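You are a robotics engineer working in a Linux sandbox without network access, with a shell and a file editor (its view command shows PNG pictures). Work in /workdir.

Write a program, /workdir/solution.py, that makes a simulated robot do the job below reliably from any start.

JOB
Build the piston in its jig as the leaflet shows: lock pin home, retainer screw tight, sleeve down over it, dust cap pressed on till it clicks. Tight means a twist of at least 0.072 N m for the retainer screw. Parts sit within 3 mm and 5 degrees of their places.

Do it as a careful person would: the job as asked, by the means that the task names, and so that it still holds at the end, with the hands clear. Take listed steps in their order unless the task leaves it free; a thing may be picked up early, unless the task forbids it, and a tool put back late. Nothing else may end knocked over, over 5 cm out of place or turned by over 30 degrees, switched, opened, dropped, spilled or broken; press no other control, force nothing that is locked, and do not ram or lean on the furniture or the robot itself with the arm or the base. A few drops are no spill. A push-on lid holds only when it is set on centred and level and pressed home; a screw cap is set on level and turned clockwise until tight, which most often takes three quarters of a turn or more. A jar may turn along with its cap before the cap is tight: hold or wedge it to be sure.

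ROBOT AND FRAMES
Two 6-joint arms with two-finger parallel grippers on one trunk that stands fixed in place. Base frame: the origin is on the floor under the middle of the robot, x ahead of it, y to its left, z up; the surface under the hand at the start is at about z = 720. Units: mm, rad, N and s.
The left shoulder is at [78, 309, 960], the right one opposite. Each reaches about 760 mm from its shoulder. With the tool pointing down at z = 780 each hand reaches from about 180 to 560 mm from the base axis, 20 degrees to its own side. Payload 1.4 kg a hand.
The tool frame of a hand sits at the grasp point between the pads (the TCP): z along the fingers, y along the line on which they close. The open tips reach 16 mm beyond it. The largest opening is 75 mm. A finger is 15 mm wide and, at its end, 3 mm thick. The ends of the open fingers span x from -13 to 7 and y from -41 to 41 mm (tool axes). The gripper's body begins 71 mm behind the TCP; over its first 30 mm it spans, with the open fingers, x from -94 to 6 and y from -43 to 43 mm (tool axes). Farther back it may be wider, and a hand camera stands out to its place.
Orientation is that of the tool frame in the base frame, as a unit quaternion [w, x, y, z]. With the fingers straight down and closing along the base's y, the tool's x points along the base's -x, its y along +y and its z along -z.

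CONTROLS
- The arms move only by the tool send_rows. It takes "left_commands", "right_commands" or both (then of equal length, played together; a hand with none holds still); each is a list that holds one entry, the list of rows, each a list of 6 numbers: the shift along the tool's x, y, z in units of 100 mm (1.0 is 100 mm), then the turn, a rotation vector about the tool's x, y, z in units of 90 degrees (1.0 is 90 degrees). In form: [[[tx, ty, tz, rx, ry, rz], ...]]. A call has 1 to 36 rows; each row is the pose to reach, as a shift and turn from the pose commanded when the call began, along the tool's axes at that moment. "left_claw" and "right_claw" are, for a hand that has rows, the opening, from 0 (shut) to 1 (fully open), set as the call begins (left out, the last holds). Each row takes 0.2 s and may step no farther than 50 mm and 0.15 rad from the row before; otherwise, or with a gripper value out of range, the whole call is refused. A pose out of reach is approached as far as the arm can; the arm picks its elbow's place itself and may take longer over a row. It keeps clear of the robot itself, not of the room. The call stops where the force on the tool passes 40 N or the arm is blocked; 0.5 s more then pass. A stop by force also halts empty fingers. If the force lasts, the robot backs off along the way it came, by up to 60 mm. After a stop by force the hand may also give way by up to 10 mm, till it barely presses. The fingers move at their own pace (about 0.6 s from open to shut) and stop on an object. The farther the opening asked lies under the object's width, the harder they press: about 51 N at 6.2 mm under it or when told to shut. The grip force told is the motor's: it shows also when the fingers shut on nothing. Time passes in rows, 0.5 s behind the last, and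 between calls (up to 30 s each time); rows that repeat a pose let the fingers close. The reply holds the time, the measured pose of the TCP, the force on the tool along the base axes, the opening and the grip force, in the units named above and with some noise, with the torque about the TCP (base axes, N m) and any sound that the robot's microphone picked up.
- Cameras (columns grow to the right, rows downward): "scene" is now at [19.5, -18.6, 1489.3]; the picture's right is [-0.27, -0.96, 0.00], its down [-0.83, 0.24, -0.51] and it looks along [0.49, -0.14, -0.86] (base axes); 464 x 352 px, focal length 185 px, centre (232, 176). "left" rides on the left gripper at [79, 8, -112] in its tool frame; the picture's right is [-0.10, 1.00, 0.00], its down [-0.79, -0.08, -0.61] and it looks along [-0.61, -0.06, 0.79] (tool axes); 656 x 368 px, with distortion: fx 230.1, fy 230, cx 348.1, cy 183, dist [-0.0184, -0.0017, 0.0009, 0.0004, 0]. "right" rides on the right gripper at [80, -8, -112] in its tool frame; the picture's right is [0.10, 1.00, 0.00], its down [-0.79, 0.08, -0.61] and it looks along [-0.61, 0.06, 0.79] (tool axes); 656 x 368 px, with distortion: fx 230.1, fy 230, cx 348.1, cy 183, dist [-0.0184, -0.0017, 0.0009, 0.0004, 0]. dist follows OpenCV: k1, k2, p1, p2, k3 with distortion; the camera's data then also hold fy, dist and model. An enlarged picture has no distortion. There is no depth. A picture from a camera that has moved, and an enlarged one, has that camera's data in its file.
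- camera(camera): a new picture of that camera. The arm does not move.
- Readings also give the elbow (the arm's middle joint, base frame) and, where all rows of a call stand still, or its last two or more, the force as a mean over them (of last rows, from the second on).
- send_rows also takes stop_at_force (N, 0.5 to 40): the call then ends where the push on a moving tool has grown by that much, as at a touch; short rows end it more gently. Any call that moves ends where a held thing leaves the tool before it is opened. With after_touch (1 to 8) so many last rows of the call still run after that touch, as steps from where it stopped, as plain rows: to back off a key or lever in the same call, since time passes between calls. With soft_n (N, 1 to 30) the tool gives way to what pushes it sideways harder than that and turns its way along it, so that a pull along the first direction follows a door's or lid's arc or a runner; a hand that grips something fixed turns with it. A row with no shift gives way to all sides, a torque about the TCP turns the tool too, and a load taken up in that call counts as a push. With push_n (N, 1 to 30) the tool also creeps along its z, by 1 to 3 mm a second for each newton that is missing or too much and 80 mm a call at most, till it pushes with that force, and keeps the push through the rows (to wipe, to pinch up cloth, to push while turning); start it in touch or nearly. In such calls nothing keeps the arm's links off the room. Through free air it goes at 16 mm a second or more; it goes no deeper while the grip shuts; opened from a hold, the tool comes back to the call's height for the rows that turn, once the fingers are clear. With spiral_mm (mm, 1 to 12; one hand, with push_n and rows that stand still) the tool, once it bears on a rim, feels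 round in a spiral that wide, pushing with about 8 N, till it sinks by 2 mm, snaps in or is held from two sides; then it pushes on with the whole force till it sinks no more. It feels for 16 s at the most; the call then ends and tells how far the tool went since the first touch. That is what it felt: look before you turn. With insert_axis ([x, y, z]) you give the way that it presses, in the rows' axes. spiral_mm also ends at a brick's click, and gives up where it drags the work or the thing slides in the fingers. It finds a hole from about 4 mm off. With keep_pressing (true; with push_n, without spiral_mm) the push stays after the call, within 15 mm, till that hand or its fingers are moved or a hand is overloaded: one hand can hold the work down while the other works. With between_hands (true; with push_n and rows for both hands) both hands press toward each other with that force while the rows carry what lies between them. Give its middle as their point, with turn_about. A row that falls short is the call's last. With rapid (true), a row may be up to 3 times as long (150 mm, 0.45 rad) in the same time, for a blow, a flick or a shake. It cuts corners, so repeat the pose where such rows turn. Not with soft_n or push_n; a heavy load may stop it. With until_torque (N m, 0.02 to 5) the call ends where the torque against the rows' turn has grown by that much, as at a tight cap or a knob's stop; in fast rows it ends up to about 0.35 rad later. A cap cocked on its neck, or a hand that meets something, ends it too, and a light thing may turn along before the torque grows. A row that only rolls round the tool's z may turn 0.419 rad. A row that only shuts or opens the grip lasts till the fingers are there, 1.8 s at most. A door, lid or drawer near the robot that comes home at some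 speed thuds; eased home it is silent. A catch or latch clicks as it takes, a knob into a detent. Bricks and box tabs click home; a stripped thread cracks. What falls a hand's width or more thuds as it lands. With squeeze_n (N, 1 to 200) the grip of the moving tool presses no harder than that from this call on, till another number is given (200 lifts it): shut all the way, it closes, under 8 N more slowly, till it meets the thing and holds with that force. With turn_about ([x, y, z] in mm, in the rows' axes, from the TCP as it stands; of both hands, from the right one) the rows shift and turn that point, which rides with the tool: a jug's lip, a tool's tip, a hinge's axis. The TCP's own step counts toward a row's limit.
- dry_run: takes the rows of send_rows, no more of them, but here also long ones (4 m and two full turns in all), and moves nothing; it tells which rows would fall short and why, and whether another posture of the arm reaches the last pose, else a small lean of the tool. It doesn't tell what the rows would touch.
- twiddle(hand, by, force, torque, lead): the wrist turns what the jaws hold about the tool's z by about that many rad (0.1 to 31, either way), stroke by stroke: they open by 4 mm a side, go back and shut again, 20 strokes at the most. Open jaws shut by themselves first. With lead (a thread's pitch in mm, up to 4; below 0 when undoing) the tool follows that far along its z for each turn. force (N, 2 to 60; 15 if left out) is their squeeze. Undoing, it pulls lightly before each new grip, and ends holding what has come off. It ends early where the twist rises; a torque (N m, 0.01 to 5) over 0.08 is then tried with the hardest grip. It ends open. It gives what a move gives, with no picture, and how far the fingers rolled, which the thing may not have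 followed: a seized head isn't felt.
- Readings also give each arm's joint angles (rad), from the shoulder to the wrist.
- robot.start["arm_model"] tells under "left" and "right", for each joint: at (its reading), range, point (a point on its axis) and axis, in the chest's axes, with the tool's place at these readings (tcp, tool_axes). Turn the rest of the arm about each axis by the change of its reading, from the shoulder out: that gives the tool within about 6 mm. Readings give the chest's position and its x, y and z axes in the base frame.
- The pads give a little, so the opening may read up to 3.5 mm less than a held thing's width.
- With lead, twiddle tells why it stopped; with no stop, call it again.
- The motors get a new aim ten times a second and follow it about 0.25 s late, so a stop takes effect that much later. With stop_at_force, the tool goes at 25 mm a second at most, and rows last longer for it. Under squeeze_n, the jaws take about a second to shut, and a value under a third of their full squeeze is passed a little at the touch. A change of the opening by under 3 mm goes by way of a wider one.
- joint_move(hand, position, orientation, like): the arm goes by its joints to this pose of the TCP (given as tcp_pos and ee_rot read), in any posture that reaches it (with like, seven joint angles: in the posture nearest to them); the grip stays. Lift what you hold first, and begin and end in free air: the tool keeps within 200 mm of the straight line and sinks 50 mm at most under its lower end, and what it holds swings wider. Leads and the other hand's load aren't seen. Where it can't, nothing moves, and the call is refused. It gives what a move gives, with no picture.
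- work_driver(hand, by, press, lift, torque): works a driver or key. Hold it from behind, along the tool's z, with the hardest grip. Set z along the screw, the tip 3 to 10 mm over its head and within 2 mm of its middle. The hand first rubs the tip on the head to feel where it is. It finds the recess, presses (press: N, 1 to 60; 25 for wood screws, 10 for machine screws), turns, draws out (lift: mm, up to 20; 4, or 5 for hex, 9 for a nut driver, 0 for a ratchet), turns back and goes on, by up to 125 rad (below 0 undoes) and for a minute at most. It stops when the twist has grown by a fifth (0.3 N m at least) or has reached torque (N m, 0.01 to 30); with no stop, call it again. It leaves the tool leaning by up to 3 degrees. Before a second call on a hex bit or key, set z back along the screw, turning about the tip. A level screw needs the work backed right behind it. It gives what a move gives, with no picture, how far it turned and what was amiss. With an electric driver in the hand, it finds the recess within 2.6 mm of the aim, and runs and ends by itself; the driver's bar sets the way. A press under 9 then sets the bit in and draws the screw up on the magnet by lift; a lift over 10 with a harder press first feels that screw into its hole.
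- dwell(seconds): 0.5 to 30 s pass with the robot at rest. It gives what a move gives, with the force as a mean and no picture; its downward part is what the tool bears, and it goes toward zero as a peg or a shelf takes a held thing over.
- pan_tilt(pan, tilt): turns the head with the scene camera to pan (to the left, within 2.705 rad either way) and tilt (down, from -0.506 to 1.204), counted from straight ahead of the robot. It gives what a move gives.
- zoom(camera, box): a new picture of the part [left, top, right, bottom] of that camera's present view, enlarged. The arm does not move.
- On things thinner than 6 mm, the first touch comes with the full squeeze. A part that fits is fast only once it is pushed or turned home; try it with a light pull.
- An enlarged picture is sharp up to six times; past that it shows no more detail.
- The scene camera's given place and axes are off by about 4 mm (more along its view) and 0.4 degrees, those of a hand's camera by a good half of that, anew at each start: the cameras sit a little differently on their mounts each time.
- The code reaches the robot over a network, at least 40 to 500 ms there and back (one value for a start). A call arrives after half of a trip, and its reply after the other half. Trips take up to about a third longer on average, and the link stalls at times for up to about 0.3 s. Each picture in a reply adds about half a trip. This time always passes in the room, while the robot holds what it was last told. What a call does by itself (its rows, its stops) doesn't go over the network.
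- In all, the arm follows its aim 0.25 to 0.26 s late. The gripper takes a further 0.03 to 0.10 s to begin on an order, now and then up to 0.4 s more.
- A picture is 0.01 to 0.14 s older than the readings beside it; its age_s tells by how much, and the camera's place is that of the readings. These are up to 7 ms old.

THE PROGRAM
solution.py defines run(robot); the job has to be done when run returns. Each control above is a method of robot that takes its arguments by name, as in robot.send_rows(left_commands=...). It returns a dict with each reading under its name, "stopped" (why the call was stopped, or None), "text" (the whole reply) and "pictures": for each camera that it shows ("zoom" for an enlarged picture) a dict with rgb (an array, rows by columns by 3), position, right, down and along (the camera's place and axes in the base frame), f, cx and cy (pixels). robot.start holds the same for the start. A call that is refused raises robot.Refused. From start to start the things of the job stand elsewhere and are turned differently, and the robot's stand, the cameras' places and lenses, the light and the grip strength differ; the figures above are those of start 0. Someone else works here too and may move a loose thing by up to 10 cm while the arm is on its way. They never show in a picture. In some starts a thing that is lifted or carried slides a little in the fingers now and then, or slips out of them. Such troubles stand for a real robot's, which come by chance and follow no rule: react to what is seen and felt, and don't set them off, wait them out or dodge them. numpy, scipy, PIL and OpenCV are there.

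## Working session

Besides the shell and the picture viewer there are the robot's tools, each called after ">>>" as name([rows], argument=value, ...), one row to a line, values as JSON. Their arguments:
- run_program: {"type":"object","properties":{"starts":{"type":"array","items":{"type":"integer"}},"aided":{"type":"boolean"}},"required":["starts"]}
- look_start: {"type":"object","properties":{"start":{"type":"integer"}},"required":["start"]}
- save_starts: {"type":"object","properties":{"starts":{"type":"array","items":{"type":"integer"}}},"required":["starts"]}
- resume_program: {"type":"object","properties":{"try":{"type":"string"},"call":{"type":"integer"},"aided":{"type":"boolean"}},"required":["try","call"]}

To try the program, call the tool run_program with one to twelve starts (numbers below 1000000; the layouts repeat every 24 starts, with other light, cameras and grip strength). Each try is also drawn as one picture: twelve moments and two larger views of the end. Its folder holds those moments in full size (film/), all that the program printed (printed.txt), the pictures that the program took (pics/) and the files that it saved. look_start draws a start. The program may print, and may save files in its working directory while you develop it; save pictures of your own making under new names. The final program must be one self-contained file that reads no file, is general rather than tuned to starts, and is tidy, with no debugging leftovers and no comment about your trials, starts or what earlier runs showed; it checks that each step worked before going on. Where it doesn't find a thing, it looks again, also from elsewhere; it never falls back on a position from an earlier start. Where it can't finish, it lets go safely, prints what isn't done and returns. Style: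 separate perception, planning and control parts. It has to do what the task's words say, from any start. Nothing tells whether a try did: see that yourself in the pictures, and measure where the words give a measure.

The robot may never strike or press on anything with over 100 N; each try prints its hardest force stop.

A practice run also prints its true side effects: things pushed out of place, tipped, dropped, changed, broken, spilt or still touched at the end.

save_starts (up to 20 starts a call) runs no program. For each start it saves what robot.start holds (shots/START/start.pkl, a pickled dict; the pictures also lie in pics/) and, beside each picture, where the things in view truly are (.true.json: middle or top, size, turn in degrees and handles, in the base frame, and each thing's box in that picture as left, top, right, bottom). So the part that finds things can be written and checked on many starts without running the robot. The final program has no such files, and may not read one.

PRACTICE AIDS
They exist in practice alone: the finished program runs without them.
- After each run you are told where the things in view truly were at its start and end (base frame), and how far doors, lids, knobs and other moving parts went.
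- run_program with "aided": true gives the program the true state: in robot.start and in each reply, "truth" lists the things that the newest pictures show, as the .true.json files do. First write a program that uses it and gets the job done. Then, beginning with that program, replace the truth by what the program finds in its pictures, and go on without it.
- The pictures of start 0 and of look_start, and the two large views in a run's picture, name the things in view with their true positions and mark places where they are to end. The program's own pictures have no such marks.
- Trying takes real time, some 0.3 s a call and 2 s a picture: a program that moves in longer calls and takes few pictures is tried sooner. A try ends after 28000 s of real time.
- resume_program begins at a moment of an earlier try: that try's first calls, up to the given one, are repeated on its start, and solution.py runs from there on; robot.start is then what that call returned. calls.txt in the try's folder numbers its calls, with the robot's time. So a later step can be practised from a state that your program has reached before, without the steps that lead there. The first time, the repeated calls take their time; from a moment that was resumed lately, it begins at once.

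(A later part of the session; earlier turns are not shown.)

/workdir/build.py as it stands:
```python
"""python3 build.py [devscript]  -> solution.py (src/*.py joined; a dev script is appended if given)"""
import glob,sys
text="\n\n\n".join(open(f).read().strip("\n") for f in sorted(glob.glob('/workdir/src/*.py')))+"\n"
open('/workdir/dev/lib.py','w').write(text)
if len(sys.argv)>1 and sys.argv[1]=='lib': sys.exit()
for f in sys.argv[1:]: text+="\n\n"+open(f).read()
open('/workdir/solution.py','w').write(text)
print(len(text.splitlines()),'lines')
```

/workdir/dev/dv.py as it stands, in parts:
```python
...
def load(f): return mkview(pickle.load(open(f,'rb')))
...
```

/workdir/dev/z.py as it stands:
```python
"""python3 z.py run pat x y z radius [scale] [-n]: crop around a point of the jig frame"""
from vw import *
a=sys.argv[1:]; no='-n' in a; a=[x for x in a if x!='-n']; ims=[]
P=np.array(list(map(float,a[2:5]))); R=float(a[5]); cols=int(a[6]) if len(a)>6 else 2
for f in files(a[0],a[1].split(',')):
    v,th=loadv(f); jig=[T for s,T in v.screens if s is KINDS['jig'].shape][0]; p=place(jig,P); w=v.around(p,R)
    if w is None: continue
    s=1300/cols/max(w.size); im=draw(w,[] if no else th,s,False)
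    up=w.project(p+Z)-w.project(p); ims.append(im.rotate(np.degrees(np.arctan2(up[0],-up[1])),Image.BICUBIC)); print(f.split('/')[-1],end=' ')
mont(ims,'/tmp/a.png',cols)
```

```bash
cd /workdir; W=130 dev/p.sh 026_start3 82 108 | head -40; echo; W=130 dev/p.sh 026_start3 137 161 | head -30
```

```text
[82 233s] advance (1.0,) off [-0.55  1.22  1.95] rot [0.3  0.53 0.06]
[83 234s]   lean F 0.0 off [-1.91  1.6   2.79] rot [ 0.61  0.43 -0.01] read [-1.1  0.2  1.1]
[84 236s]   lean F 0.0 off [-0.64  3.68  8.32] rot [ 0.92 -0.14  0.27] read [-1.6  0.2  3.7]
[85 238s]   lean F 1.2 off [-1.33  3.15  2.93] rot [0.89 0.03 0.15] read [-2.2  2.9  3.5]
[86 242s]   lean F 2.2 off [-1.58  0.13 -0.65] rot [-0.25  0.05  0.51] read [-2.8 -1.1  6.9]
[87 245s]   lean F 2.0 off [-1.22  0.49  2.18] rot [-0.54  0.17  0.71] read [-1.8  0.2  5.2]
[88 248s]   lean F 2.0 off [-1.35  0.27  3.71] rot [-0.5   0.14  0.66] read [-2.1  0.9  5.6]
[89 252s]   lean F 2.1 off [-0.72  1.12  2.91] rot [-0.49  0.05  0.8 ] read [-3.9  3.   4.3]
[90 255s]   lean F 3.1 off [-1.03 -0.93 -0.6 ] rot [-1.11  0.25  0.89] read [-1.2 -0.4  7.5]
[91 258s]   lean F 3.0 off [-1.07 -0.91  1.48] rot [-1.12  0.24  0.86] read [-0.7  0.3  6.5]
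[92 262s]   lean F 3.0 off [-0.55 -0.55  1.47] rot [-1.07  0.2   0.8 ] read [-1.8  2.9  6.5]
[93 265s]   lean F 3.0 off [-0.4  -1.68 -5.07] rot [-1.33  0.49  0.69] read [-0.1  0.7  4.1]
[94 269s]   lean F 2.0 off [ 0.38 -1.07  3.46] rot [-0.92 -0.07  0.72] read [-1.4  0.1  5.2]
[95 272s]   lean F 3.0 off [-1.01  1.81 -8.86] rot [-1.24  1.29  0.81] read [ 2.5 -1.5  3.3]
[96 276s]   lean F 2.0 off [-0.33  1.47 -5.42] rot [-0.74  0.65  0.69] read [-1.6  3.8  1.8]
[97 279s]   lean F 2.0 off [0.33 1.41 1.71] rot [-0.4   0.    0.73] read [-1.   1.6  5.1]
[98 282s]   lean F 2.0 off [0.22 1.5  3.66] rot [-0.34  0.02  0.73] read [-3.9  3.7  5.6]
[99 286s]   lean F 2.0 off [0.3  1.12 3.57] rot [-0.39 -0.1   0.75] read [-0.7  0.3  6.2]
[100 289s]   lean F 3.1 off [-0.27  0.64  2.97] rot [-0.47 -0.06  0.79] read [-2.8  3.1  7.3]
[101 293s]   lean F 4.3 off [-0.33  0.29  2.59] rot [-0.53 -0.04  0.76] read [-1.4  1.4  9.6]
[102 296s]   lean F 5.9 off [-0.71  0.24  1.9 ] rot [-0.58  0.09  0.76] read [-0.8  4.3 12.5]
[103 300s]   lean F 5.8 off [-0.81  0.74  2.88] rot [-0.5   0.14  0.78] read [-1.7  1.6 11.1]
[104 303s]   lean F 8.0 off [-1.26  0.18  2.02] rot [-0.72  0.35  0.8 ] read [-3.9  4.3 12.6]
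[105 306s]   lean F 8.0 off [-1.03  0.02  2.28] rot [-0.74  0.25  0.81] read [-3.3  2.8 13. ]
[105 306s] feed False left 1.3
[108 308s] measure rod tip [-2.57 -1.5   9.71] axis [2.   1.81] spin 0.8

[137 380s] advance (1.0,) off [-0.28  0.04  1.3 ] rot [0.19 0.44 0.48]
[138 381s]   lean F 0.0 off [-0.68  1.51  1.28] rot [ 0.29 -0.03  0.28] read [ 1.7 -1.9 -0.8]
[139 383s]   lean F 0.0 off [-0.56  2.38  7.27] rot [ 0.57 -0.31  0.25] read [-0.9 -0.4  2.2]
[140 385s]   lean F 0.0 off [-0.3   3.05  8.58] rot [ 0.63 -0.29  0.32] read [-2.8  2.2  2.7]
[141 387s]   lean F 1.2 off [-0.59  2.49  3.27] rot [ 0.58 -0.23  0.26] read [-1.5 -0.2  4.1]
[142 390s]   lean F 2.1 off [-1.93 -1.33 -0.7 ] rot [-0.54  0.36  0.12] read [-1.2  1.   3.4]
[143 394s]   lean F 2.0 off [-1.15  0.43  2.81] rot [-0.55  0.23  0.38] read [-2.   1.7  5.2]
[144 397s]   lean F 2.1 off [-1.31 -1.44  1.58] rot [-0.79  0.24  0.27] read [-1.5 -0.9  5.8]
[145 400s]   lean F 2.0 off [-1.21 -0.64  2.01] rot [-0.77  0.34  0.35] read [-1.2 -0.2  4. ]
[146 404s]   lean F 2.0 off [-1.57 -1.05  2.06] rot [-0.75  0.46  0.25] read [-2.1  2.3  4.8]
[147 407s]   lean F 2.0 off [-0.97 -0.51  3.74] rot [-0.68  0.17  0.34] read [-1.7  0.8  5.7]
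[148 411s]   lean F 3.0 off [ -1.55  -1.84 -12.35] rot [-1.97  1.49  0.37] read [ 0.4 -1.2  3.2]
[149 414s]   lean F 2.0 off [-1.65 -1.44 -6.25] rot [-1.09  0.71  0.23] read [ 0.9 -0.7  3.7]
[150 418s]   lean F 2.0 off [-1.45 -0.93 -4.12] rot [-0.91  0.56  0.26] read [-1.4  0.1  4.3]
[151 419s]   lean F 1.2 off [-1.23 -0.98  4.06] rot [-0.96  0.39  0.37] read [-2.8  2.9  4.3]
[152 423s]   lean F 2.1 off [0.05 0.87 3.7 ] rot [-0.62  0.17  0.46] read [-1.4 -1.9  4.7]
[153 426s]   lean F 2.0 off [-0.59 -0.45  3.51] rot [-0.57  0.08  0.29] read [-4.5  3.5  5.8]
[154 430s]   lean F 3.1 off [-0.41  0.31  2.59] rot [-0.64  0.16  0.4 ] read [-2.6  1.6  7. ]
[155 433s]   lean F 4.2 off [-0.91 -0.71  1.79] rot [-0.8   0.17  0.36] read [-2.3  0.8  7.8]
[156 436s]   lean F 4.2 off [-1.31 -0.65  2.78] rot [-0.71  0.29  0.31] read [-3.6  2.2  6.6]
[157 440s]   lean F 5.8 off [-0.93 -0.46  2.27] rot [-0.86  0.34  0.42] read [-4.   3.3 10. ]
[158 443s]   lean F 8.1 off [-1.82 -0.81  1.36] rot [-0.93  0.56  0.38] read [-2.3  0.8 13.7]
[158 443s] feed True left 0.4
[161 444s] measure rod tip [-0.23 -0.36  8.62] axis [0.27 0.79] spin 0.6
```

```bash
cd /workdir; W=150 dev/p.sh 026_start3 214 330 | head -130
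```

```text
[214 560s] inspect rod score 0.48 edges 0.52 worst 0.52 col 0.99 [ 0.61 -0.34  0.06 -0.32  0.25 -0.71] misfit [0.06 0.7  0.41]
== checkpoint rod call 214 t 560 cpu 76
== real 664
[214 560s] choose pin left hold 0 seat cost 3.9 spare 18 tilt 14 slope 0 | tilt 21 slope 0
[215 563s] jaws l 75.0 -> 74.8
[217 568s] examine pin left True moved [-0.48  0.37  0.  ] turn [-0.77  0.35 -4.35] dz 0.5 scores [0.47 0.37]
[218 571s] line l off [-0.15  0.94  1.74] rot [-0.33 -0.07  0.09]
[219 573s] line l off [ 0.96  3.78 -1.7 ] rot [ 1.11 -0.29  0.05]
[220 573s] examine pin left True moved [-0.79 -1.87  0.  ] turn [-4.1   1.43  0.61] dz -0.4 scores [0.45 0.34]
[221 576s] line l off [ 0.41 -2.65 -0.15] rot [-0.15 -0.43 -0.4 ]
[222 578s] jaws l 0 -> 20.5
[223 580s] line l off [-0.96  0.39 -1.05] rot [-0.05 -0.1  -0.05]
[230 605s] measure pin tip [ -1.05   5.18 -67.84] axis [-0.06  0.97] spin 0.6
[231 610s] line l off [-0.92 -1.56 -0.07] rot [-0.24  0.04 -0.08]
[232 612s] line_up True lead 3 miss [-0.16  0.24  0.26  0.34 -0.11 -0.21]
[236 612s] measure pin tip [  5.01   3.11 -61.16] axis [2.23 0.65] spin 0.3
[240 624s] line_up True lead 3 miss [-0.55  0.21 -0.31 -0.1  -0.83 -0.01]
[244 624s] measure pin tip [  1.49   3.61 -59.6 ] axis [2.2  0.01] spin 1.1
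[244 624s] line_up False lead 3 miss [-1.22 -0.85 -0.48 -0.16 -0.72  0.02]
[245 629s] advance (1.0,) off [-0.59 -1.25  1.43] rot [ 0.07  0.83 -0.04]
[246 631s]   lean F 0.0 off [1.13 0.05 1.11] rot [ 0.25 -0.34 -0.13] read [-2.8  1.7  0.9]
[247 633s]   lean F 0.0 off [0.42 0.37 1.29] rot [-0.12 -0.3   0.12] read [-2.7  2.6  0.8]
[248 635s]   lean F 0.0 off [-1.43  0.16  1.25] rot [ 0.08 -0.13 -0.  ] read [-4.4  1.9  1.9]
[249 636s]   lean F 0.0 off [-5.05  0.16  0.87] rot [ 0.31  0.5  -0.21] read [-4.6  2.6  1.8]
[250 638s]   lean F 1.2 off [-2.62  0.1   1.15] rot [ 0.38  0.36 -0.15] read [-5.2  1.7  1.6]
[251 642s]   lean F 2.0 off [1.   0.87 2.13] rot [ 0.55 -0.46 -0.01] read [-4.5  1.2 -1.5]
[251 642s] feed True left -0.5
[256 643s] measure pin tip [ -1.36  -0.01 -22.97] axis [-0.23 -0.64] spin 0.5
[258 648s] jaws l 32.5 -> 32.5
[259 651s] line l off [-1.11  0.88 -0.97] rot [-0.02  0.02 -0.05]
[263 651s] inspect pin score 0.41 edges 0.46 worst 0.44 col 0.95 [  1.15   0.59 -27.08   0.08  -0.54   0.46] misfit [27.08  1.29  0.54]
[263 651s] push left cost 7.1 z [ 0.77 -0.22 -0.6 ] y [0.55 0.69 0.46] lever [1.51]
[265 660s] jaws l 0 -> 0.0
[268 668s] line l off [ 0.2  -1.19  1.15] rot [-0.41 -0.49 -0.2 ]
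[268 668s] line_up True lead 2 miss [ 0.43  0.5  -0.63  0.19  0.23  0.1 ]
[269 670s]   lean F 0.0 off [-0.81  0.48 -0.86] rot [ 0.15  0.29 -0.07] read [ 0.5  1.2 -0.6]
[270 672s]   lean F 0.0 off [-1.93  0.16 -0.46] rot [ 0.1   0.4  -0.53] read [-2.5  1.   2. ]
[271 674s]   lean F 0.0 off [-2.26  1.08 -0.76] rot [-0.    0.38 -0.15] read [-1.7  0.5  2. ]
[272 675s]   lean F 0.0 off [-1.73  0.54 -1.06] rot [ 0.25  0.32 -0.15] read [-1.8  0.9  2. ]
[273 677s]   lean F 0.0 off [-2.69 -0.62 -1.64] rot [ 0.46  0.71 -0.34] read [-1.9  0.7  2.5]
[274 679s]   lean F 0.0 off [-1.12  1.57 -0.5 ] rot [0.38 0.44 0.08] read [-2.3  0.5  2.8]
[275 681s]   lean F 0.0 off [ 0.97 -1.53  1.31] rot [-0.06 -0.06 -0.15] read [-1.9  0.9  2.2]
[276 682s]   lean F 0.0 off [-4.87 -0.11 -3.24] rot [ 0.56  1.18 -0.83] read [-4.1  0.8  2. ]
[277 684s]   lean F 1.2 off [-1.89 -0.39 -1.79] rot [ 0.39  0.89 -0.62] read [-2.2 -0.5  0.3]
[278 686s]   lean F 1.2 off [-3.91 -0.17 -2.31] rot [ 0.52  0.89 -0.67] read [-6.4  0.8  2.1]
[279 690s]   lean F 2.1 off [-3.19  0.66 -1.54] rot [ 1.03  0.56 -0.79] read [-5.3 -0.2 -2.2]
[280 693s]   lean F 2.3 off [-3.13  0.41 -1.1 ] rot [ 0.39  0.56 -0.1 ] read [-5.1 -0.6 -2.6]
[281 696s]   lean F 3.3 off [-2.89  0.54 -0.53] rot [ 1.19  0.33 -0.79] read [-7.4  1.2 -2.8]
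[282 700s]   lean F 4.8 off [-2.1   0.6   0.57] rot [ 1.07  0.08 -0.63] read [-9.4 -0.5 -2.7]
[283 703s]   lean F 4.5 off [-3.02  0.79  0.27] rot [ 1.1   0.16 -0.59] read [-8.9  0.4 -2.2]
[284 706s]   lean F 6.7 off [-2.2   0.95  1.11] rot [ 1.15 -0.08 -0.58] read [-10.4  -0.1  -2.9]
   [reply 285] stopped in row 14 (left hand): the arm was blocked (hand on something outside); the commanded pose is now the measured one
pin: the left arm was stopped: stopped in row 14 (left hand): the arm was blocked (hand on something outside); the commanded pose is now the measured 
[288 714s] jaws l 0.0 -> 0.0
[289 718s] line l off [-0.04 -0.16  3.06] rot [-0.14  0.04  0.22]
[295 733s] inspect pin score 0.34 edges 0.42 worst 0.41 col 0.88 [ 0.14 -0.66 -0.56  0.74  0.12  0.45] misfit [0.56 0.67 0.75]
[295 733s] push left cost 6.5 z [ 0.76 -0.23 -0.61] y [0.57 0.69 0.46] lever [1.51]
[297 742s] jaws l 0 -> 0.0
[300 751s] line l off [ 0.52 -0.64  1.95] rot [-0.44 -0.23 -0.1 ]
[301 754s] line_up True lead 2 miss [ 0.17  0.63 -0.75 -0.12 -0.26  0.09]
[302 755s]   lean F 0.0 off [-0.74  0.34 -0.46] rot [ 0.18  0.19 -0.01] read [-2.1  1.5  1.6]
[303 757s]   lean F 0.0 off [-4.79  0.51 -3.92] rot [ 0.55  0.88 -0.65] read [-3.9  2.3  2.2]
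[304 759s]   lean F 1.2 off [-2.14  0.54 -2.77] rot [ 0.44  0.74 -0.37] read [-2.9 -0.5 -3.3]
[305 761s]   lean F 1.2 off [-3.89  0.58 -3.19] rot [ 0.45  0.73 -0.4 ] read [-4.7 -0.5 -1.9]
[306 764s]   lean F 2.2 off [-3.23  1.04 -1.71] rot [ 1.03  0.4  -0.85] read [-5.6  0.6 -3.6]
[307 768s]   lean F 2.5 off [-3.06  0.46 -1.47] rot [-0.09  0.51  0.21] read [-6.   0.8 -2.3]
[308 771s]   lean F 3.4 off [-2.71  0.54 -0.66] rot [ 0.95  0.13 -0.78] read [-5.7  0.  -3.3]
   [reply 309] stopped in row 14 (left hand): the arm was blocked (hand on something outside); the commanded pose is now the measured one
pin: the left arm was stopped: stopped in row 14 (left hand): the arm was blocked (hand on something outside); the commanded pose is now the measured 
[312 779s] jaws l 0.0 -> 0.0
[313 783s] line l off [ 0.97 -0.08  2.34] rot [-0.26 -0.28  0.27]
[319 799s] inspect pin score 0.35 edges 0.45 worst 0.42 col 0.89 [ 0.37 -0.87  0.08  0.94  0.16  0.46] misfit [-0.08  0.95  0.95]
[319 799s] push left cost 6.5 z [ 0.76 -0.23 -0.61] y [0.57 0.68 0.46] lever [1.51]
[321 809s] jaws l 0 -> 0.0
[324 815s] line l off [ 0.   -0.74 -0.26] rot [ 0.14  0.04 -0.31]
[324 815s] line_up True lead 2 miss [ 0.18  0.55  0.36 -0.09 -0.03  0.15]
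[325 817s]   lean F 0.0 off [-0.53  0.54 -0.98] rot [0.06 0.19 0.11] read [-0.1  0.  -2.1]
[326 818s]   lean F 0.0 off [-5.91  0.21 -3.87] rot [ 0.36  1.24 -0.45] read [-2.8  0.8  1.8]
[327 820s]   lean F 1.2 off [-2.56  0.03 -1.8 ] rot [ 0.4   0.94 -0.48] read [-3.5  0.1 -0.7]
[328 824s]   lean F 2.1 off [-2.09  0.7  -0.71] rot [ 0.96  0.51 -0.48] read [-4.3  0.2 -3.3]
[329 827s]   lean F 2.0 off [-4.37  1.03 -1.9 ] rot [ 1.03  0.58 -0.49] read [-7.1 -0.1  2.6]
[330 830s]   lean F 2.1 off [-3.87  0.85 -1.37] rot [ 0.98  0.51 -0.46] read [-6.1  0.7 -2.1]
```

```bash
cd /workdir; W=140 dev/p.sh 026_start9 2290 2375 | head -70; echo; W=140 dev/p.sh 026_start0 2460 2615 | grep -v "^\[.* line l\|^\[.* line r" | head -110
```

```text
[2291 4803s] line_up True lead 1 miss [-0.23 -0.94  0.26  0.11  0.79  0.13]
[2295 4803s] measure cap tip [0.86 1.54 7.67] axis [-1.77 -0.29] spin -0.0
[2297 4815s] line_up True lead 1 miss [-0.23  0.15  0.19  0.53  0.68  0.01]
[2301 4815s] measure cap tip [ 0.68 -1.2   8.93] axis [-1.6   0.53] spin -0.0
[2301 4815s] line_up False lead 1 miss [0.7  0.88 0.22 0.48 0.64 0.02]
[2302 4820s] advance (1.0,) off [-0.54 -0.88 -0.42] rot [-0.78 -0.93 -0.2 ]
[2302 4820s] feed True left -0.4
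[2307 4822s] measure cap tip [ 1.33 -0.56  4.39] axis [-1.45  0.26] spin -0.0
[2309 4827s] line l off [ 1.05 -5.01  3.48] rot [-1.37 -0.44 -0.44]
[2313 4827s] measure cap tip [ 2.61 -5.53 18.94] axis [-0.32  1.18] spin -0.5
[2318 4843s] line_up True lead 1 miss [-0.49 -0.86  0.51 -0.26 -0.25 -0.06]
[2322 4843s] measure cap tip [0.72 0.57 7.22] axis [-0.65 -0.19] spin 0.2
[2324 4850s] line_up True lead 1 miss [ 0.27  0.27  0.15  0.32 -0.05 -0.7 ]
[2328 4850s] measure cap tip [ 0.79 -0.69  8.92] axis [-0.65  0.66] spin 1.1
[2328 4850s] line_up False lead 1 miss [ 0.26  0.22  0.2   0.34  0.01 -0.73]
[2329 4853s] advance (1.0,) off [-0.08  0.1  -1.55] rot [-0.48  0.12  1.06]
[2329 4853s] feed True left -1.6
[2334 4854s] measure cap tip [ 0.11 -0.15  1.67] axis [-0.11 -0.26] spin 1.1
[2336 4859s] jaws l 31.8 -> 32.1
[2337 4862s] line l off [ 2.42 -1.67  7.16] rot [-1.05 -0.93 -0.01]
[2341 4862s] inspect cap score 0.44 edges 0.49 worst 0.42 col 0.87 [ 0.11 -0.06  1.38 -0.23  0.93  1.05] misfit [1.38 0.13 0.96]
[2341 4862s] push right cost 1.6 z [ 0.31  0.12 -0.94] y [-0.34  0.94  0.01] lever [0.34]
[2343 4874s] jaws r 0 -> 23.8
[2346 4883s] line_up True lead 1 miss [-0.55  0.51  0.09  0.33 -0.45 -0.15]
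[2347 4885s]   lean F 0.0 off [ 1.36 -0.2  -1.29] rot [ 0.31  0.17 -0.31] read [3.7 0.7 0.4]
   [reply 2348] heard: snap
[2348 4887s]   lean F 0.0 off [2.8  2.48 5.14] rot [ 0.49 -0.72  0.16] read [4.1 0.6 3.6]
[2349 4888s]   lean F 1.2 off [3.15 0.26 3.93] rot [ 0.43 -0.73 -0.15] read [2.2 0.8 6.2]
[2350 4892s]   lean F 2.2 off [1.13 3.01 3.54] rot [ 0.65 -0.37 -0.48] read [ 2.6 -0.3  4.5]
[2351 4895s]   lean F 2.6 off [0.14 0.53 3.25] rot [ 0.03 -0.16  0.15] read [2.1 3.2 5.1]
[2352 4899s]   lean F 3.4 off [-0.09  0.18  3.03] rot [-0.07 -0.1   0.04] read [-0.9  1.8  6.1]
[2353 4902s]   lean F 4.5 off [-0.38 -0.07  2.89] rot [-0.14 -0.05  0.24] read [1.5 2.5 7.8]
[2354 4906s]   lean F 6.0 off [-0.52 -0.12  2.78] rot [-0.13  0.02 -0.53] read [0.1 2.9 8.1]
[2355 4909s]   lean F 8.2 off [-0.88 -0.34  2.45] rot [-0.17  0.07  0.17] read [ 1.8  2.3 11.8]
[2356 4912s]   lean F 8.1 off [0.35 1.2  4.28] rot [ 0.19 -0.18 -0.88] read [ 0.9  0.1 12.3]
[2357 4916s]   lean F 11.2 off [-0.69  0.03  3.52] rot [-0.14  0.01  0.19] read [ 2.5  2.2 15.1]
[2358 4919s]   lean F 15.6 off [-1.35 -0.14  3.1 ] rot [-0.1   0.19 -0.36] read [-1.1 -0.3 18.1]
[2359 4923s]   lean F 21.6 off [-3.84 -1.2   0.83] rot [-0.36  0.8   0.41] read [ 1.3  1.3 25.2]
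[2360 4926s]   lean F 21.6 off [-4.31  1.45  4.02] rot [ 0.51  0.96 -0.94] read [ 0.4 -0.8 25.4]
   [reply 2361] stopped in row 7 (right hand): the arm was blocked (hand on something outside); the commanded pose is now the measured one
cap: the right arm was stopped: stopped in row 7 (right hand): the arm was blocked (hand on something outside); the commanded pose is now th
[2364 4932s] jaws r 0.0 -> 0.0
[2365 4935s] line r off [-1.19  0.66 -3.96] rot [-0.14  0.37 -0.  ]
[2371 4949s] inspect cap score 0.39 edges 0.45 worst 0.34 col 0.83 [-0.05 -0.16  1.88 -0.07  0.5   1.05] misfit [1.88 0.16 0.51]
[2371 4949s] push right cost 1.6 z [ 0.31  0.12 -0.94] y [-0.34  0.94  0.01] lever [0.34]
[2373 4960s] jaws r 0 -> 0.0

[2460 5288s] inspect sleeve score 0.43 edges 0.54 worst 0.34 col 0.68 [ -0.29  -0.8   -0.38  -0.11  -0.47 -70.04] misfit [-0.38  0.85  0.45]
== checkpoint sleeve call 2460 t 5288 cpu 399
== real 6210
[2460 5288s] choose cap left hold 0 seat cost 3.2 spare 17 tilt 45 slope 0 | tilt 44 slope 0
[2462 5297s] jaws l 75.0 -> 74.9
[2464 5302s] examine cap left True moved [3.65 0.27 0.  ] turn [ 0.27 -0.2  -0.65] dz -0.2 scores [0.66]
[2467 5307s] examine cap left True moved [ 0.37 -0.11  0.  ] turn [ 0.02 -0.16 -2.39] dz -0.4 scores [0.66]
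[2469 5312s] advance (-0.3,) off [ 0.86 -3.28  0.35] rot [-0.17 -0.23 -0.27]
[2472 5318s] advance (-0.3,) off [-0.28 -0.05  0.07] rot [-0.09  0.21  0.05]
[2473 5320s] jaws l 0 -> 20.1
[2481 5345s] measure cap tip [ 3.66  3.97 26.31] axis [-0.71 -0.34] spin -19.8
[2483 5355s] line_up True lead 1 miss [-0.02 -0.58 -0.88 -0.21  0.11  0.02]
[2487 5355s] measure cap tip [ 0.13 -0.14 12.07] axis [0.21 0.68] spin -20.1
[2497 5387s] line_up True lead 1 miss [ 0.13 -1.5   0.15 -0.07 -1.05 -0.31]
[2501 5387s] measure cap tip [-0.4  -0.45  8.33] axis [0.85 0.93] spin -19.8
[2502 5392s] line_up True lead 1 miss [-0.49  0.62 -0.46  0.14 -0.64  0.11]
[2506 5392s] measure cap tip [ 1.24 -0.5  10.82] axis [0.39 0.65] spin -20.2
[2506 5392s] line_up False lead 1 miss [ 0.07  0.1  -0.37  0.03 -0.68  0.11]
[2507 5396s] advance (1.0,) off [ 0.35 -0.16 -0.49] rot [ 0.04  1.13 -0.14]
[2507 5396s] feed True left -0.5
[2512 5398s] measure cap tip [ 1.47 -0.65  4.62] axis [ 0.68 -0.97] spin -20.1
[2518 5406s] measure cap tip [ 0.35 -1.14 10.91] axis [0.18 0.5 ] spin -20.1
[2521 5416s] line_up True lead 1 miss [ 0.55  0.24  0.27 -0.38 -0.25 -0.14]
[2525 5416s] measure cap tip [0.43 1.55 7.86] axis [ 0.32 -0.51] spin -19.6
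[2531 5436s] line_up True lead 1 miss [ 1.01 -0.8  -0.11 -0.49 -0.36  0.25]
[2535 5436s] measure cap tip [-0.66  0.15  8.61] axis [ 0.62 -0.39] spin -20.4
[2536 5443s] line_up True lead 1 miss [-0.85  0.06  0.02 -0.49 -0.25  0.24]
[2540 5443s] measure cap tip [ 1.15 -0.21 10.31] axis [ 0.34 -0.32] spin -20.4
[2540 5443s] line_up False lead 1 miss [-0.09 -0.27 -0.23 -0.52 -0.34  0.26]
[2541 5450s] advance (1.0,) off [ 1.01 -0.53 -0.29] rot [ 0.79  0.5  -0.34]
[2541 5450s] feed True left -0.3
[2546 5451s] measure cap tip [ 2.45 -0.5   6.62] axis [ 0.41 -0.23] spin -20.4
[2552 5459s] measure cap tip [ 0.22 -0.16 11.93] axis [ 0.43 -0.17] spin -20.2
[2556 5472s] line_up True lead 1 miss [-0.68  0.17 -0.26 -0.31 -0.6  -0.11]
[2560 5472s] measure cap tip [ 0.83 -0.79 10.65] axis [ 0.78 -0.1 ] spin -20.0
[2560 5472s] line_up False lead 1 miss [ 0.82  0.23 -0.39 -0.54 -0.67 -0.03]
[2561 5478s] advance (1.0,) off [ 0.05 -0.91  1.41] rot [0.79 0.93 0.08]
[2562 5480s] advance (3.0,) off [ 0.6  -2.   -0.85] rot [0.79 0.93 0.05]
[2562 5480s] feed True left -0.8
[2567 5482s] measure cap tip [ 1.28 -0.98  2.53] axis [1.05 0.09] spin -19.9
[2569 5489s] jaws l 31.8 -> 32.2
[2574 5493s] inspect cap score 0.40 edges 0.46 worst 0.40 col 0.82 [  0.48  -0.04   0.88   0.11   0.44 -19.87] misfit [0.88 0.49 0.45]
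[2574 5493s] push right cost 1.8 z [ 0.33  0.07 -0.94] y [-0.2   0.98  0.01] lever [0.34]
[2576 5505s] jaws r 0 -> 0.7
[2580 5517s] line_up True lead 1 miss [ 0.87  0.3   0.04  0.27 -0.28 -0.37]
[2581 5519s]   lean F 0.0 off [4.92 3.13 5.85] rot [ 0.78 -1.16 -0.16] read [0.7 0.  1.6]
[2582 5521s]   lean F 1.2 off [ 1.67  0.52 -0.64] rot [-0.04 -0.36  0.32] read [0.1 0.7 2. ]
[2583 5523s]   lean F 1.2 off [1.48 1.75 3.9 ] rot [ 0.32 -0.25  0.02] read [-1.2 -1.5  3. ]
[2584 5527s]   lean F 2.1 off [1.27 0.8  3.78] rot [-0.25 -0.3   0.73] read [-1.2 -0.1  4.8]
[2585 5530s]   lean F 2.3 off [0.69 0.37 3.45] rot [ 0.04 -0.15 -1.42] read [2.1 1.4 6.7]
[2586 5534s]   lean F 3.3 off [-0.72 -1.09  3.31] rot [-0.5   0.08  0.63] read [2.2 2.7 8.2]
[2587 5537s]   lean F 4.3 off [-0.78 -0.55  3.34] rot [-0.23  0.15 -1.28] read [1.4 1.  7.6]
[2588 5541s]   lean F 5.8 off [-1.31  0.66  3.29] rot [0.03 0.31 0.91] read [-1.  -0.1  8.3]
[2589 5544s]   lean F 8.1 off [-0.54 -0.99  3.04] rot [-0.12  0.21 -1.42] read [-1.8  0.2 10. ]
   [reply 2590] heard: snap
[2590 5548s]   lean F 11.2 off [-1.32  0.31  1.61] rot [-0.13  0.28  0.81] read [ 1.6  0.5 15.5]
[2591 5552s]   lean F 11.2 off [-0.99  0.24  4.02] rot [ 0.03  0.34 -1.27] read [-1.4 -0.2 14.5]
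[2592 5555s]   lean F 15.5 off [-1.07 -0.64  3.9 ] rot [-0.28  0.18  0.5 ] read [-1.3  0.3 19.6]
[2593 5559s]   lean F 21.6 off [-3.77 -0.68  1.32] rot [-0.21  0.85 -1.14] read [-1.   0.1 25.4]
[2594 5562s]   lean F 21.6 off [-4.44  1.29  4.15] rot [-0.11  0.97  1.11] read [-2.  -0.7 25.4]
   [reply 2595] stopped in row 7 (right hand): the arm was blocked (hand on something outside); the commanded pose is now the measured one
cap: the right arm was stopped: stopped in row 7 (right hand): the arm was blocked (hand on something outside); the commanded pose is now th
[2598 5568s] jaws r 0.7 -> 0.7
[2605 5588s] inspect cap score 0.38 edges 0.44 worst 0.37 col 0.81 [ -0.16  -0.06   0.23   0.1    0.45 -19.88] misfit [0.23 0.18 0.46]
[2605 5588s] push right cost 1.9 z [ 0.33  0.07 -0.94] y [-0.2   0.98  0.01] lever [0.34]
[2607 5601s] jaws r 0 -> 0.7
[2610 5610s] line_up True lead 1 miss [-0.02  0.32 -0.32  0.15 -0.44 -0.11]
[2611 5612s]   lean F 0.0 off [ 1.11  0.43 -1.34] rot [ 0.31 -0.04 -0.66] read [ 3.7  0.3 -0.1]
[2612 5614s]   lean F 0.0 off [1.55 0.48 3.94] rot [ 0.31 -0.2  -0.46] read [0.6 1.8 4.5]
[2613 5615s]   lean F 0.0 off [1.73 0.06 5.7 ] rot [ 0.26 -0.32 -0.1 ] read [2.  1.2 7.2]
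[2614 5617s]   lean F 1.2 off [1.65 0.42 4.94] rot [ 0.22 -0.37 -0.08] read [-0.1 -0.9  7.2]
[2615 5621s]   lean F 2.1 off [1.1  0.09 4.87] rot [ 0.12 -0.27 -0.25] read [-0.2 -0.3  7. ]
```

```bash
cd /workdir; python3 build.py lib; ls runs/026_start9/v | grep done_cap; ls runs/026_start0/v | grep done_cap; cat dev/b2.py; python3 - <<'E'
import json,glob
d=json.load(open(glob.glob('/workdir/shots/9/pics/*scene.true.json')[0]))
for t in (d if isinstance(d,list) else d.get('things',d)): print(t)
E
```

```text
386_c2341_done_cap_l.pkl
387_c2341_done_cap_l.pkl
388_c2341_done_cap_r.pkl
389_c2341_done_cap_r.pkl
390_c2371_done_cap_l.pkl
391_c2371_done_cap_l.pkl
392_c2371_done_cap_r.pkl
393_c2371_done_cap_r.pkl
394_c2403_done_cap_l.pkl
395_c2403_done_cap_l.pkl
396_c2403_done_cap_r.pkl
397_c2403_done_cap_r.pkl
398_c2434_done_cap_l.pkl
399_c2434_done_cap_l.pkl
400_c2434_done_cap_r.pkl
401_c2434_done_cap_r.pkl
402_c2467_done_cap_l.pkl
403_c2467_done_cap_l.pkl
404_c2467_done_cap_r.pkl
405_c2467_done_cap_r.pkl
406_c2498_done_cap_l.pkl
407_c2498_done_cap_l.pkl
408_c2498_done_cap_r.pkl
409_c2498_done_cap_r.pkl
486_c2574_done_cap_l.pkl
487_c2574_done_cap_l.pkl
488_c2574_done_cap_r.pkl
489_c2574_done_cap_r.pkl
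490_c2605_done_cap_l.pkl
491_c2605_done_cap_l.pkl
492_c2605_done_cap_r.pkl
493_c2605_done_cap_r.pkl
494_c2637_done_cap_l.pkl
495_c2637_done_cap_l.pkl
496_c2637_done_cap_r.pkl
497_c2637_done_cap_r.pkl
498_c2668_done_cap_l.pkl
499_c2668_done_cap_l.pkl
500_c2668_done_cap_r.pkl
501_c2668_done_cap_r.pkl
502_c2699_done_cap_l.pkl
503_c2699_done_cap_l.pkl
504_c2699_done_cap_r.pkl
505_c2699_done_cap_r.pkl
506_c2729_done_cap_l.pkl
507_c2729_done_cap_l.pkl
508_c2729_done_cap_r.pkl
509_c2729_done_cap_r.pkl
"""multi-view bundle: python3 b2.py"""
from vw import *
def bundle2(make,free,groups,Ts,reaches=(5,4,3,2.5,2,2),psig=1.,par=None,pri=(2,.03)):
    par=dict({k:p.default for k,p in inspect.signature(make).parameters.items()},**(par or {})); p0=dict(par); free=free or list(par); Ts=list(Ts); T0=list(Ts); F=len(free)
    for reach in reaches:
        sh=make(**par); H=np.eye(F)/psig**2; b=np.array([p0[f]-par[f] for f in free])/psig**2; others=[]; keep=[]
        for f in free:
            for e in (.01,-.01):
                o=make(**{**par,f:par[f]+e})
                if len(o.edges(np.ones(3)*99))==len(sh.edges(np.ones(3)*99)): break
            others.append((o,e))
        for k,vs in enumerate(groups):
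            prior=belief(T0[k],*pri); T=Ts[k]=Fit(vs,sh,Ts[k],prior,(reach,),T0[k]).pose
            A=np.zeros((F+6,F+6)); g=np.zeros(F+6)
            for v in vs:
                m=Fit.match(v,sh,T,reach)
                if not m: continue
                _,P,px,n,w=m; M=inv(v.pose)@T; eye=inv(M)[:3,3]; E=sh.edges(eye)[:,:3]
                i=np.array([np.abs(E-p).sum(1).argmin() for p in P]); L=place(M,P); r=((px-v.pixels(L))*n).sum(1)
                a=np.c_[n,-(n*L[:,:2]).sum(1)/L[:,2]]*v.focal/L[:,2:]@M[:3,:3]
                J=np.c_[np.array([((o.edges(eye)[i,:3]-P)/e*a).sum(1) for o,e in others]).T,a,np.cross(P,a)]
                w=.25*w/(1+(r/(.35*reach))**2)**2; A+=J.T@(J*w[:,None]); g+=J.T@(w*r)
            A[F:,F:]+=prior; g[F:]-=prior@untwist(inv(T0[k])@T)
            S=np.linalg.solve(A[F:,F:],A[F:,:F]); H+=A[:F,:F]-A[:F,F:]@S; b+=g[:F]-S.T@g[F:]; keep.append((k,S))
        x=np.linalg.solve(H,b)
        for j,f in enumerate(free): par[f]+=x[j]
        for k,S in keep: Ts[k]=Ts[k]@twist(-S@x)
    sd=np.sqrt(np.diag(np.linalg.inv(H))); sh=make(**par)
    print(make.__name__,', '.join(f"{f}={par[f]:.2f}" for f in free),'\n  sd',sd,'edges',np.mean([[Fit.judge(v,sh,T)[0] for v in vs] for vs,T in zip(groups,Ts)],0))
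    return par,Ts
def pairs(run,pat,name,n=8):
    fs=files(run,[pat]); G=[];Ts=[]; s0=KINDS[name].shape
    calls=sorted({f.split('/')[-1].split('_')[1] for f in fs})
    for c in calls[::max(1,len(calls)//n)]:
        x=[f for f in fs if '_'+c+'_' in f]
        if len(x)!=4: continue
        vs=[loadv(f) for f in x[1::2]]; T=[T for s,T in vs[0][1] if s is s0][-1]
        for v,_ in vs: v.screens=[(s,U) for s,U in v.screens if s is not s0]
        G.append([v for v,_ in vs]); Ts.append(T)
    return G,Ts
if __name__=='__main__':
    G,T=pairs('022','*me_retainer*','retainer'); bundle2(retainer_shape,['radius','low','top','groove','hole'],G,T)
    G,T=pairs('022','*me_seal*','seal'); G2,T2=pairs('022','*me_retainer*','seal',4); bundle2(seal_shape,['outer','inner','height','hole','floor','foot'],G+G2,T+T2)
    G,T=pairs('022','*me_rod*','rod'); G2,T2=pairs('022','*me_seal*','rod',4); bundle2(rod_shape,['disc','thick','boss','top','drop','eye','half','race','hub','bore','tap'],G+G2,T+T2)
    G,T=pairs('022','*me_pin*','pin'); bundle2(pin_shape,None,G,T)
{'name': 'piston rod', 'centre': [288.0, -153.0, 741.0], 'size': [47.0, 47.0, 78.0], 'yaw': -171.0, 'tilt': 86, 'foot_top_z': [715.0, 768.0], 'box': [253, 188, 268, 209]}
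{'name': 'lock pin', 'centre': [618.0, -252.0, 729.0], 'size': [22.0, 80.0, 22.0], 'yaw': 0.0, 'tilt': 6, 'foot_top_z': [714.0, 744.0]}
{'name': 'cup seal', 'centre': [397.0, -331.0, 745.0], 'size': [49.0, 49.0, 7.0], 'yaw': -123.0, 'tilt': 0, 'foot_top_z': [742.0, 749.0], 'box': [290, 158, 303, 170]}
{'name': 'cup retainer', 'centre': [353.0, -398.0, 745.0], 'size': [44.0, 44.0, 8.0], 'yaw': -123.0, 'tilt': 0, 'foot_top_z': [741.0, 749.0], 'box': [310, 166, 323, 177]}
{'name': 'flanged sleeve', 'centre': [476.0, 73.0, 746.0], 'size': [59.0, 59.0, 52.0], 'yaw': -77.0, 'tilt': 0, 'foot_top_z': [720.0, 772.0], 'box': [183, 152, 200, 171]}
{'name': 'retainer screw', 'centre': [406.0, -43.0, 728.0], 'size': [9.0, 9.0, 16.0], 'yaw': 14.0, 'tilt': 0, 'foot_top_z': [720.0, 735.0]}
{'name': 'dust cap', 'centre': [622.0, 143.0, 730.0], 'size': [59.0, 58.0, 19.0], 'yaw': 71.0, 'tilt': 0, 'foot_top_z': [720.0, 739.0], 'box': [166, 133, 180, 144]}
{'name': 'white seal board', 'centre': [383.0, -352.0, 733.0], 'size': [190.0, 90.0, 26.0], 'yaw': -123.0, 'tilt': 0, 'foot_top_z': [720.0, 746.0], 'box': [275, 152, 328, 187]}
{'name': 'electric cross screwdriver', 'centre': [599.0, -400.0, 879.0], 'size': [42.0, 42.0, 134.0], 'yaw': -90.0, 'tilt': 0, 'foot_top_z': [812.0, 946.0], 'box': [305, 94, 316, 111]}
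{'name': 'way bar (green end pushed in: it drives in; red: o', 'centre': [594.0, -400.0, 828.0], 'moves': 'slides', 'axis': [-1.0, 0.0, -0.01], 'now': 5.0, 'shut_open': [-5.0, 5.0]}
{'name': 'electric cross screwdriver shaft', 'centre': [600.0, -400.0, 775.0], 'moves': 'turns', 'axis': [-0.01, 0.0, 1.0], 'pivot': [600.0, -400.0, 726.0], 'now': -0.0, 'shut_open': [0.0, 360.0]}
{'name': 'piston fork', 'centre': [580.0, 50.0, 758.0], 'size': [72.0, 72.0, 76.0], 'yaw': -90.0, 'tilt': 0, 'foot_top_z': [720.0, 796.0], 'box': [186, 129, 205, 152]}
```

```bash
cd /workdir/dev; python3 z.py 026_start9 '387_*,389_*,391_*,393_*' 0 0 108 42 2
```

```text
387_c2341_done_cap_l.pkl 389_c2341_done_cap_r.pkl 391_c2371_done_cap_l.pkl 393_c2371_done_cap_r.pkl 
```

View /tmp/a.png

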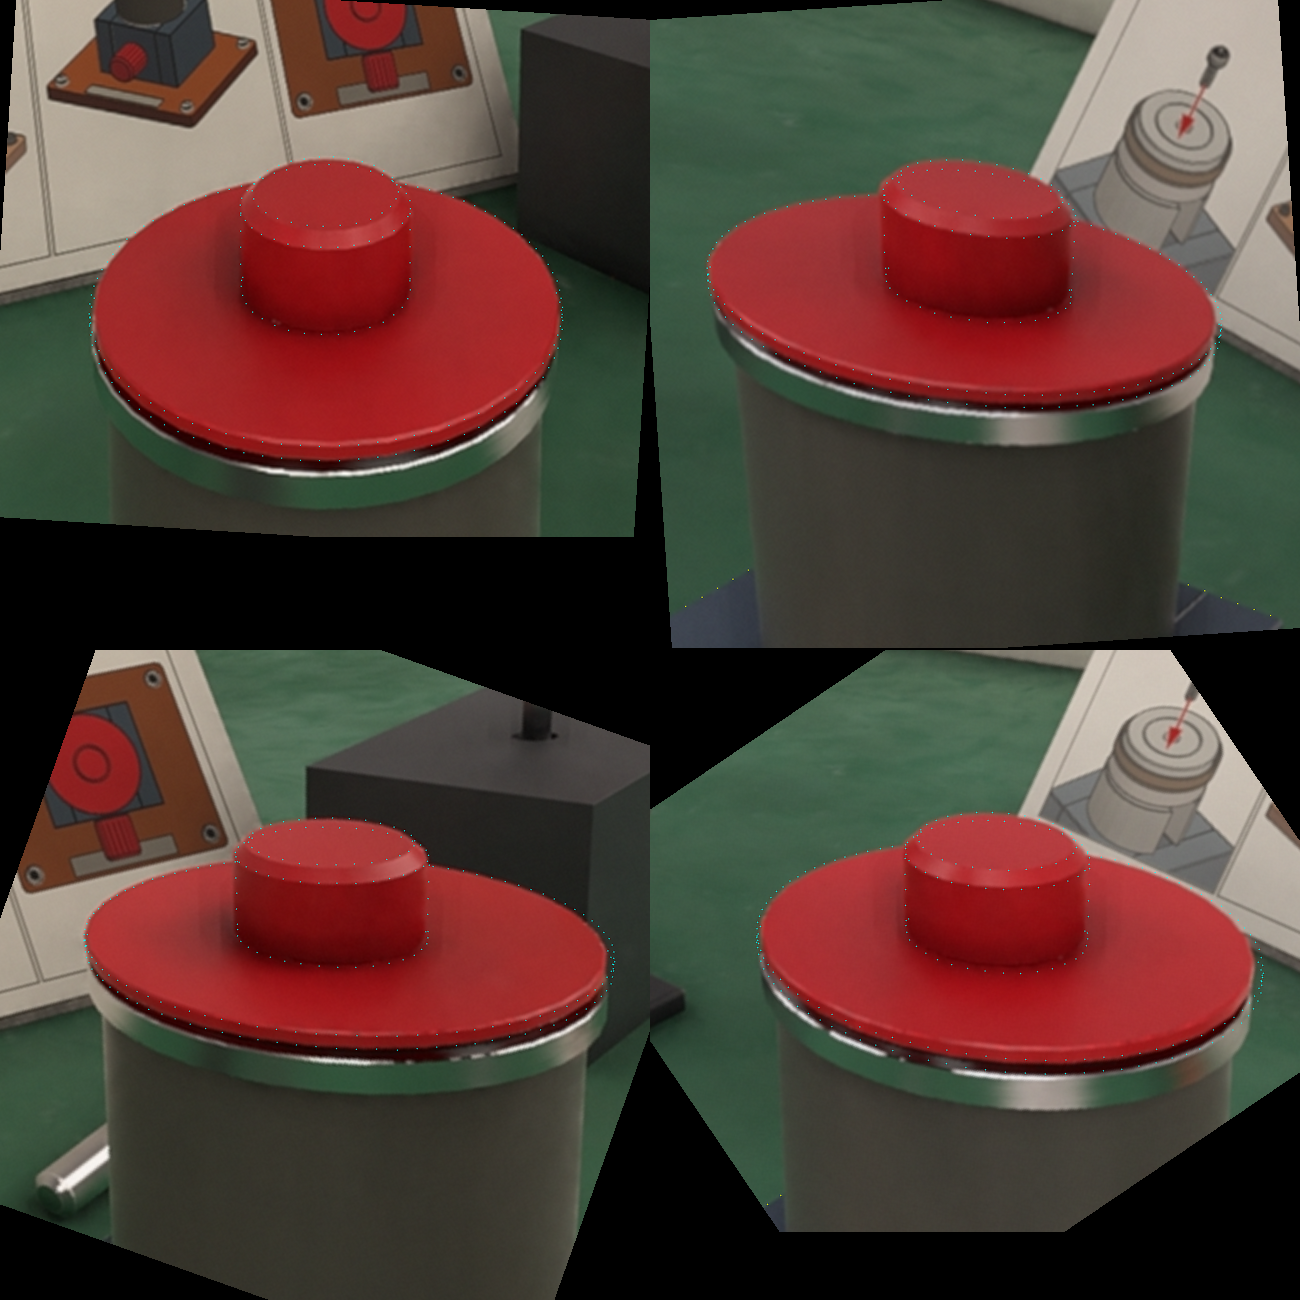

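```bash
cd /workdir/dev; python3 z.py 026_start0 '487_*,489_*,491_*,493_*' 0 0 108 42 2
```

```text
487_c2574_done_cap_l.pkl 489_c2574_done_cap_r.pkl 491_c2605_done_cap_l.pkl 493_c2605_done_cap_r.pkl 
```

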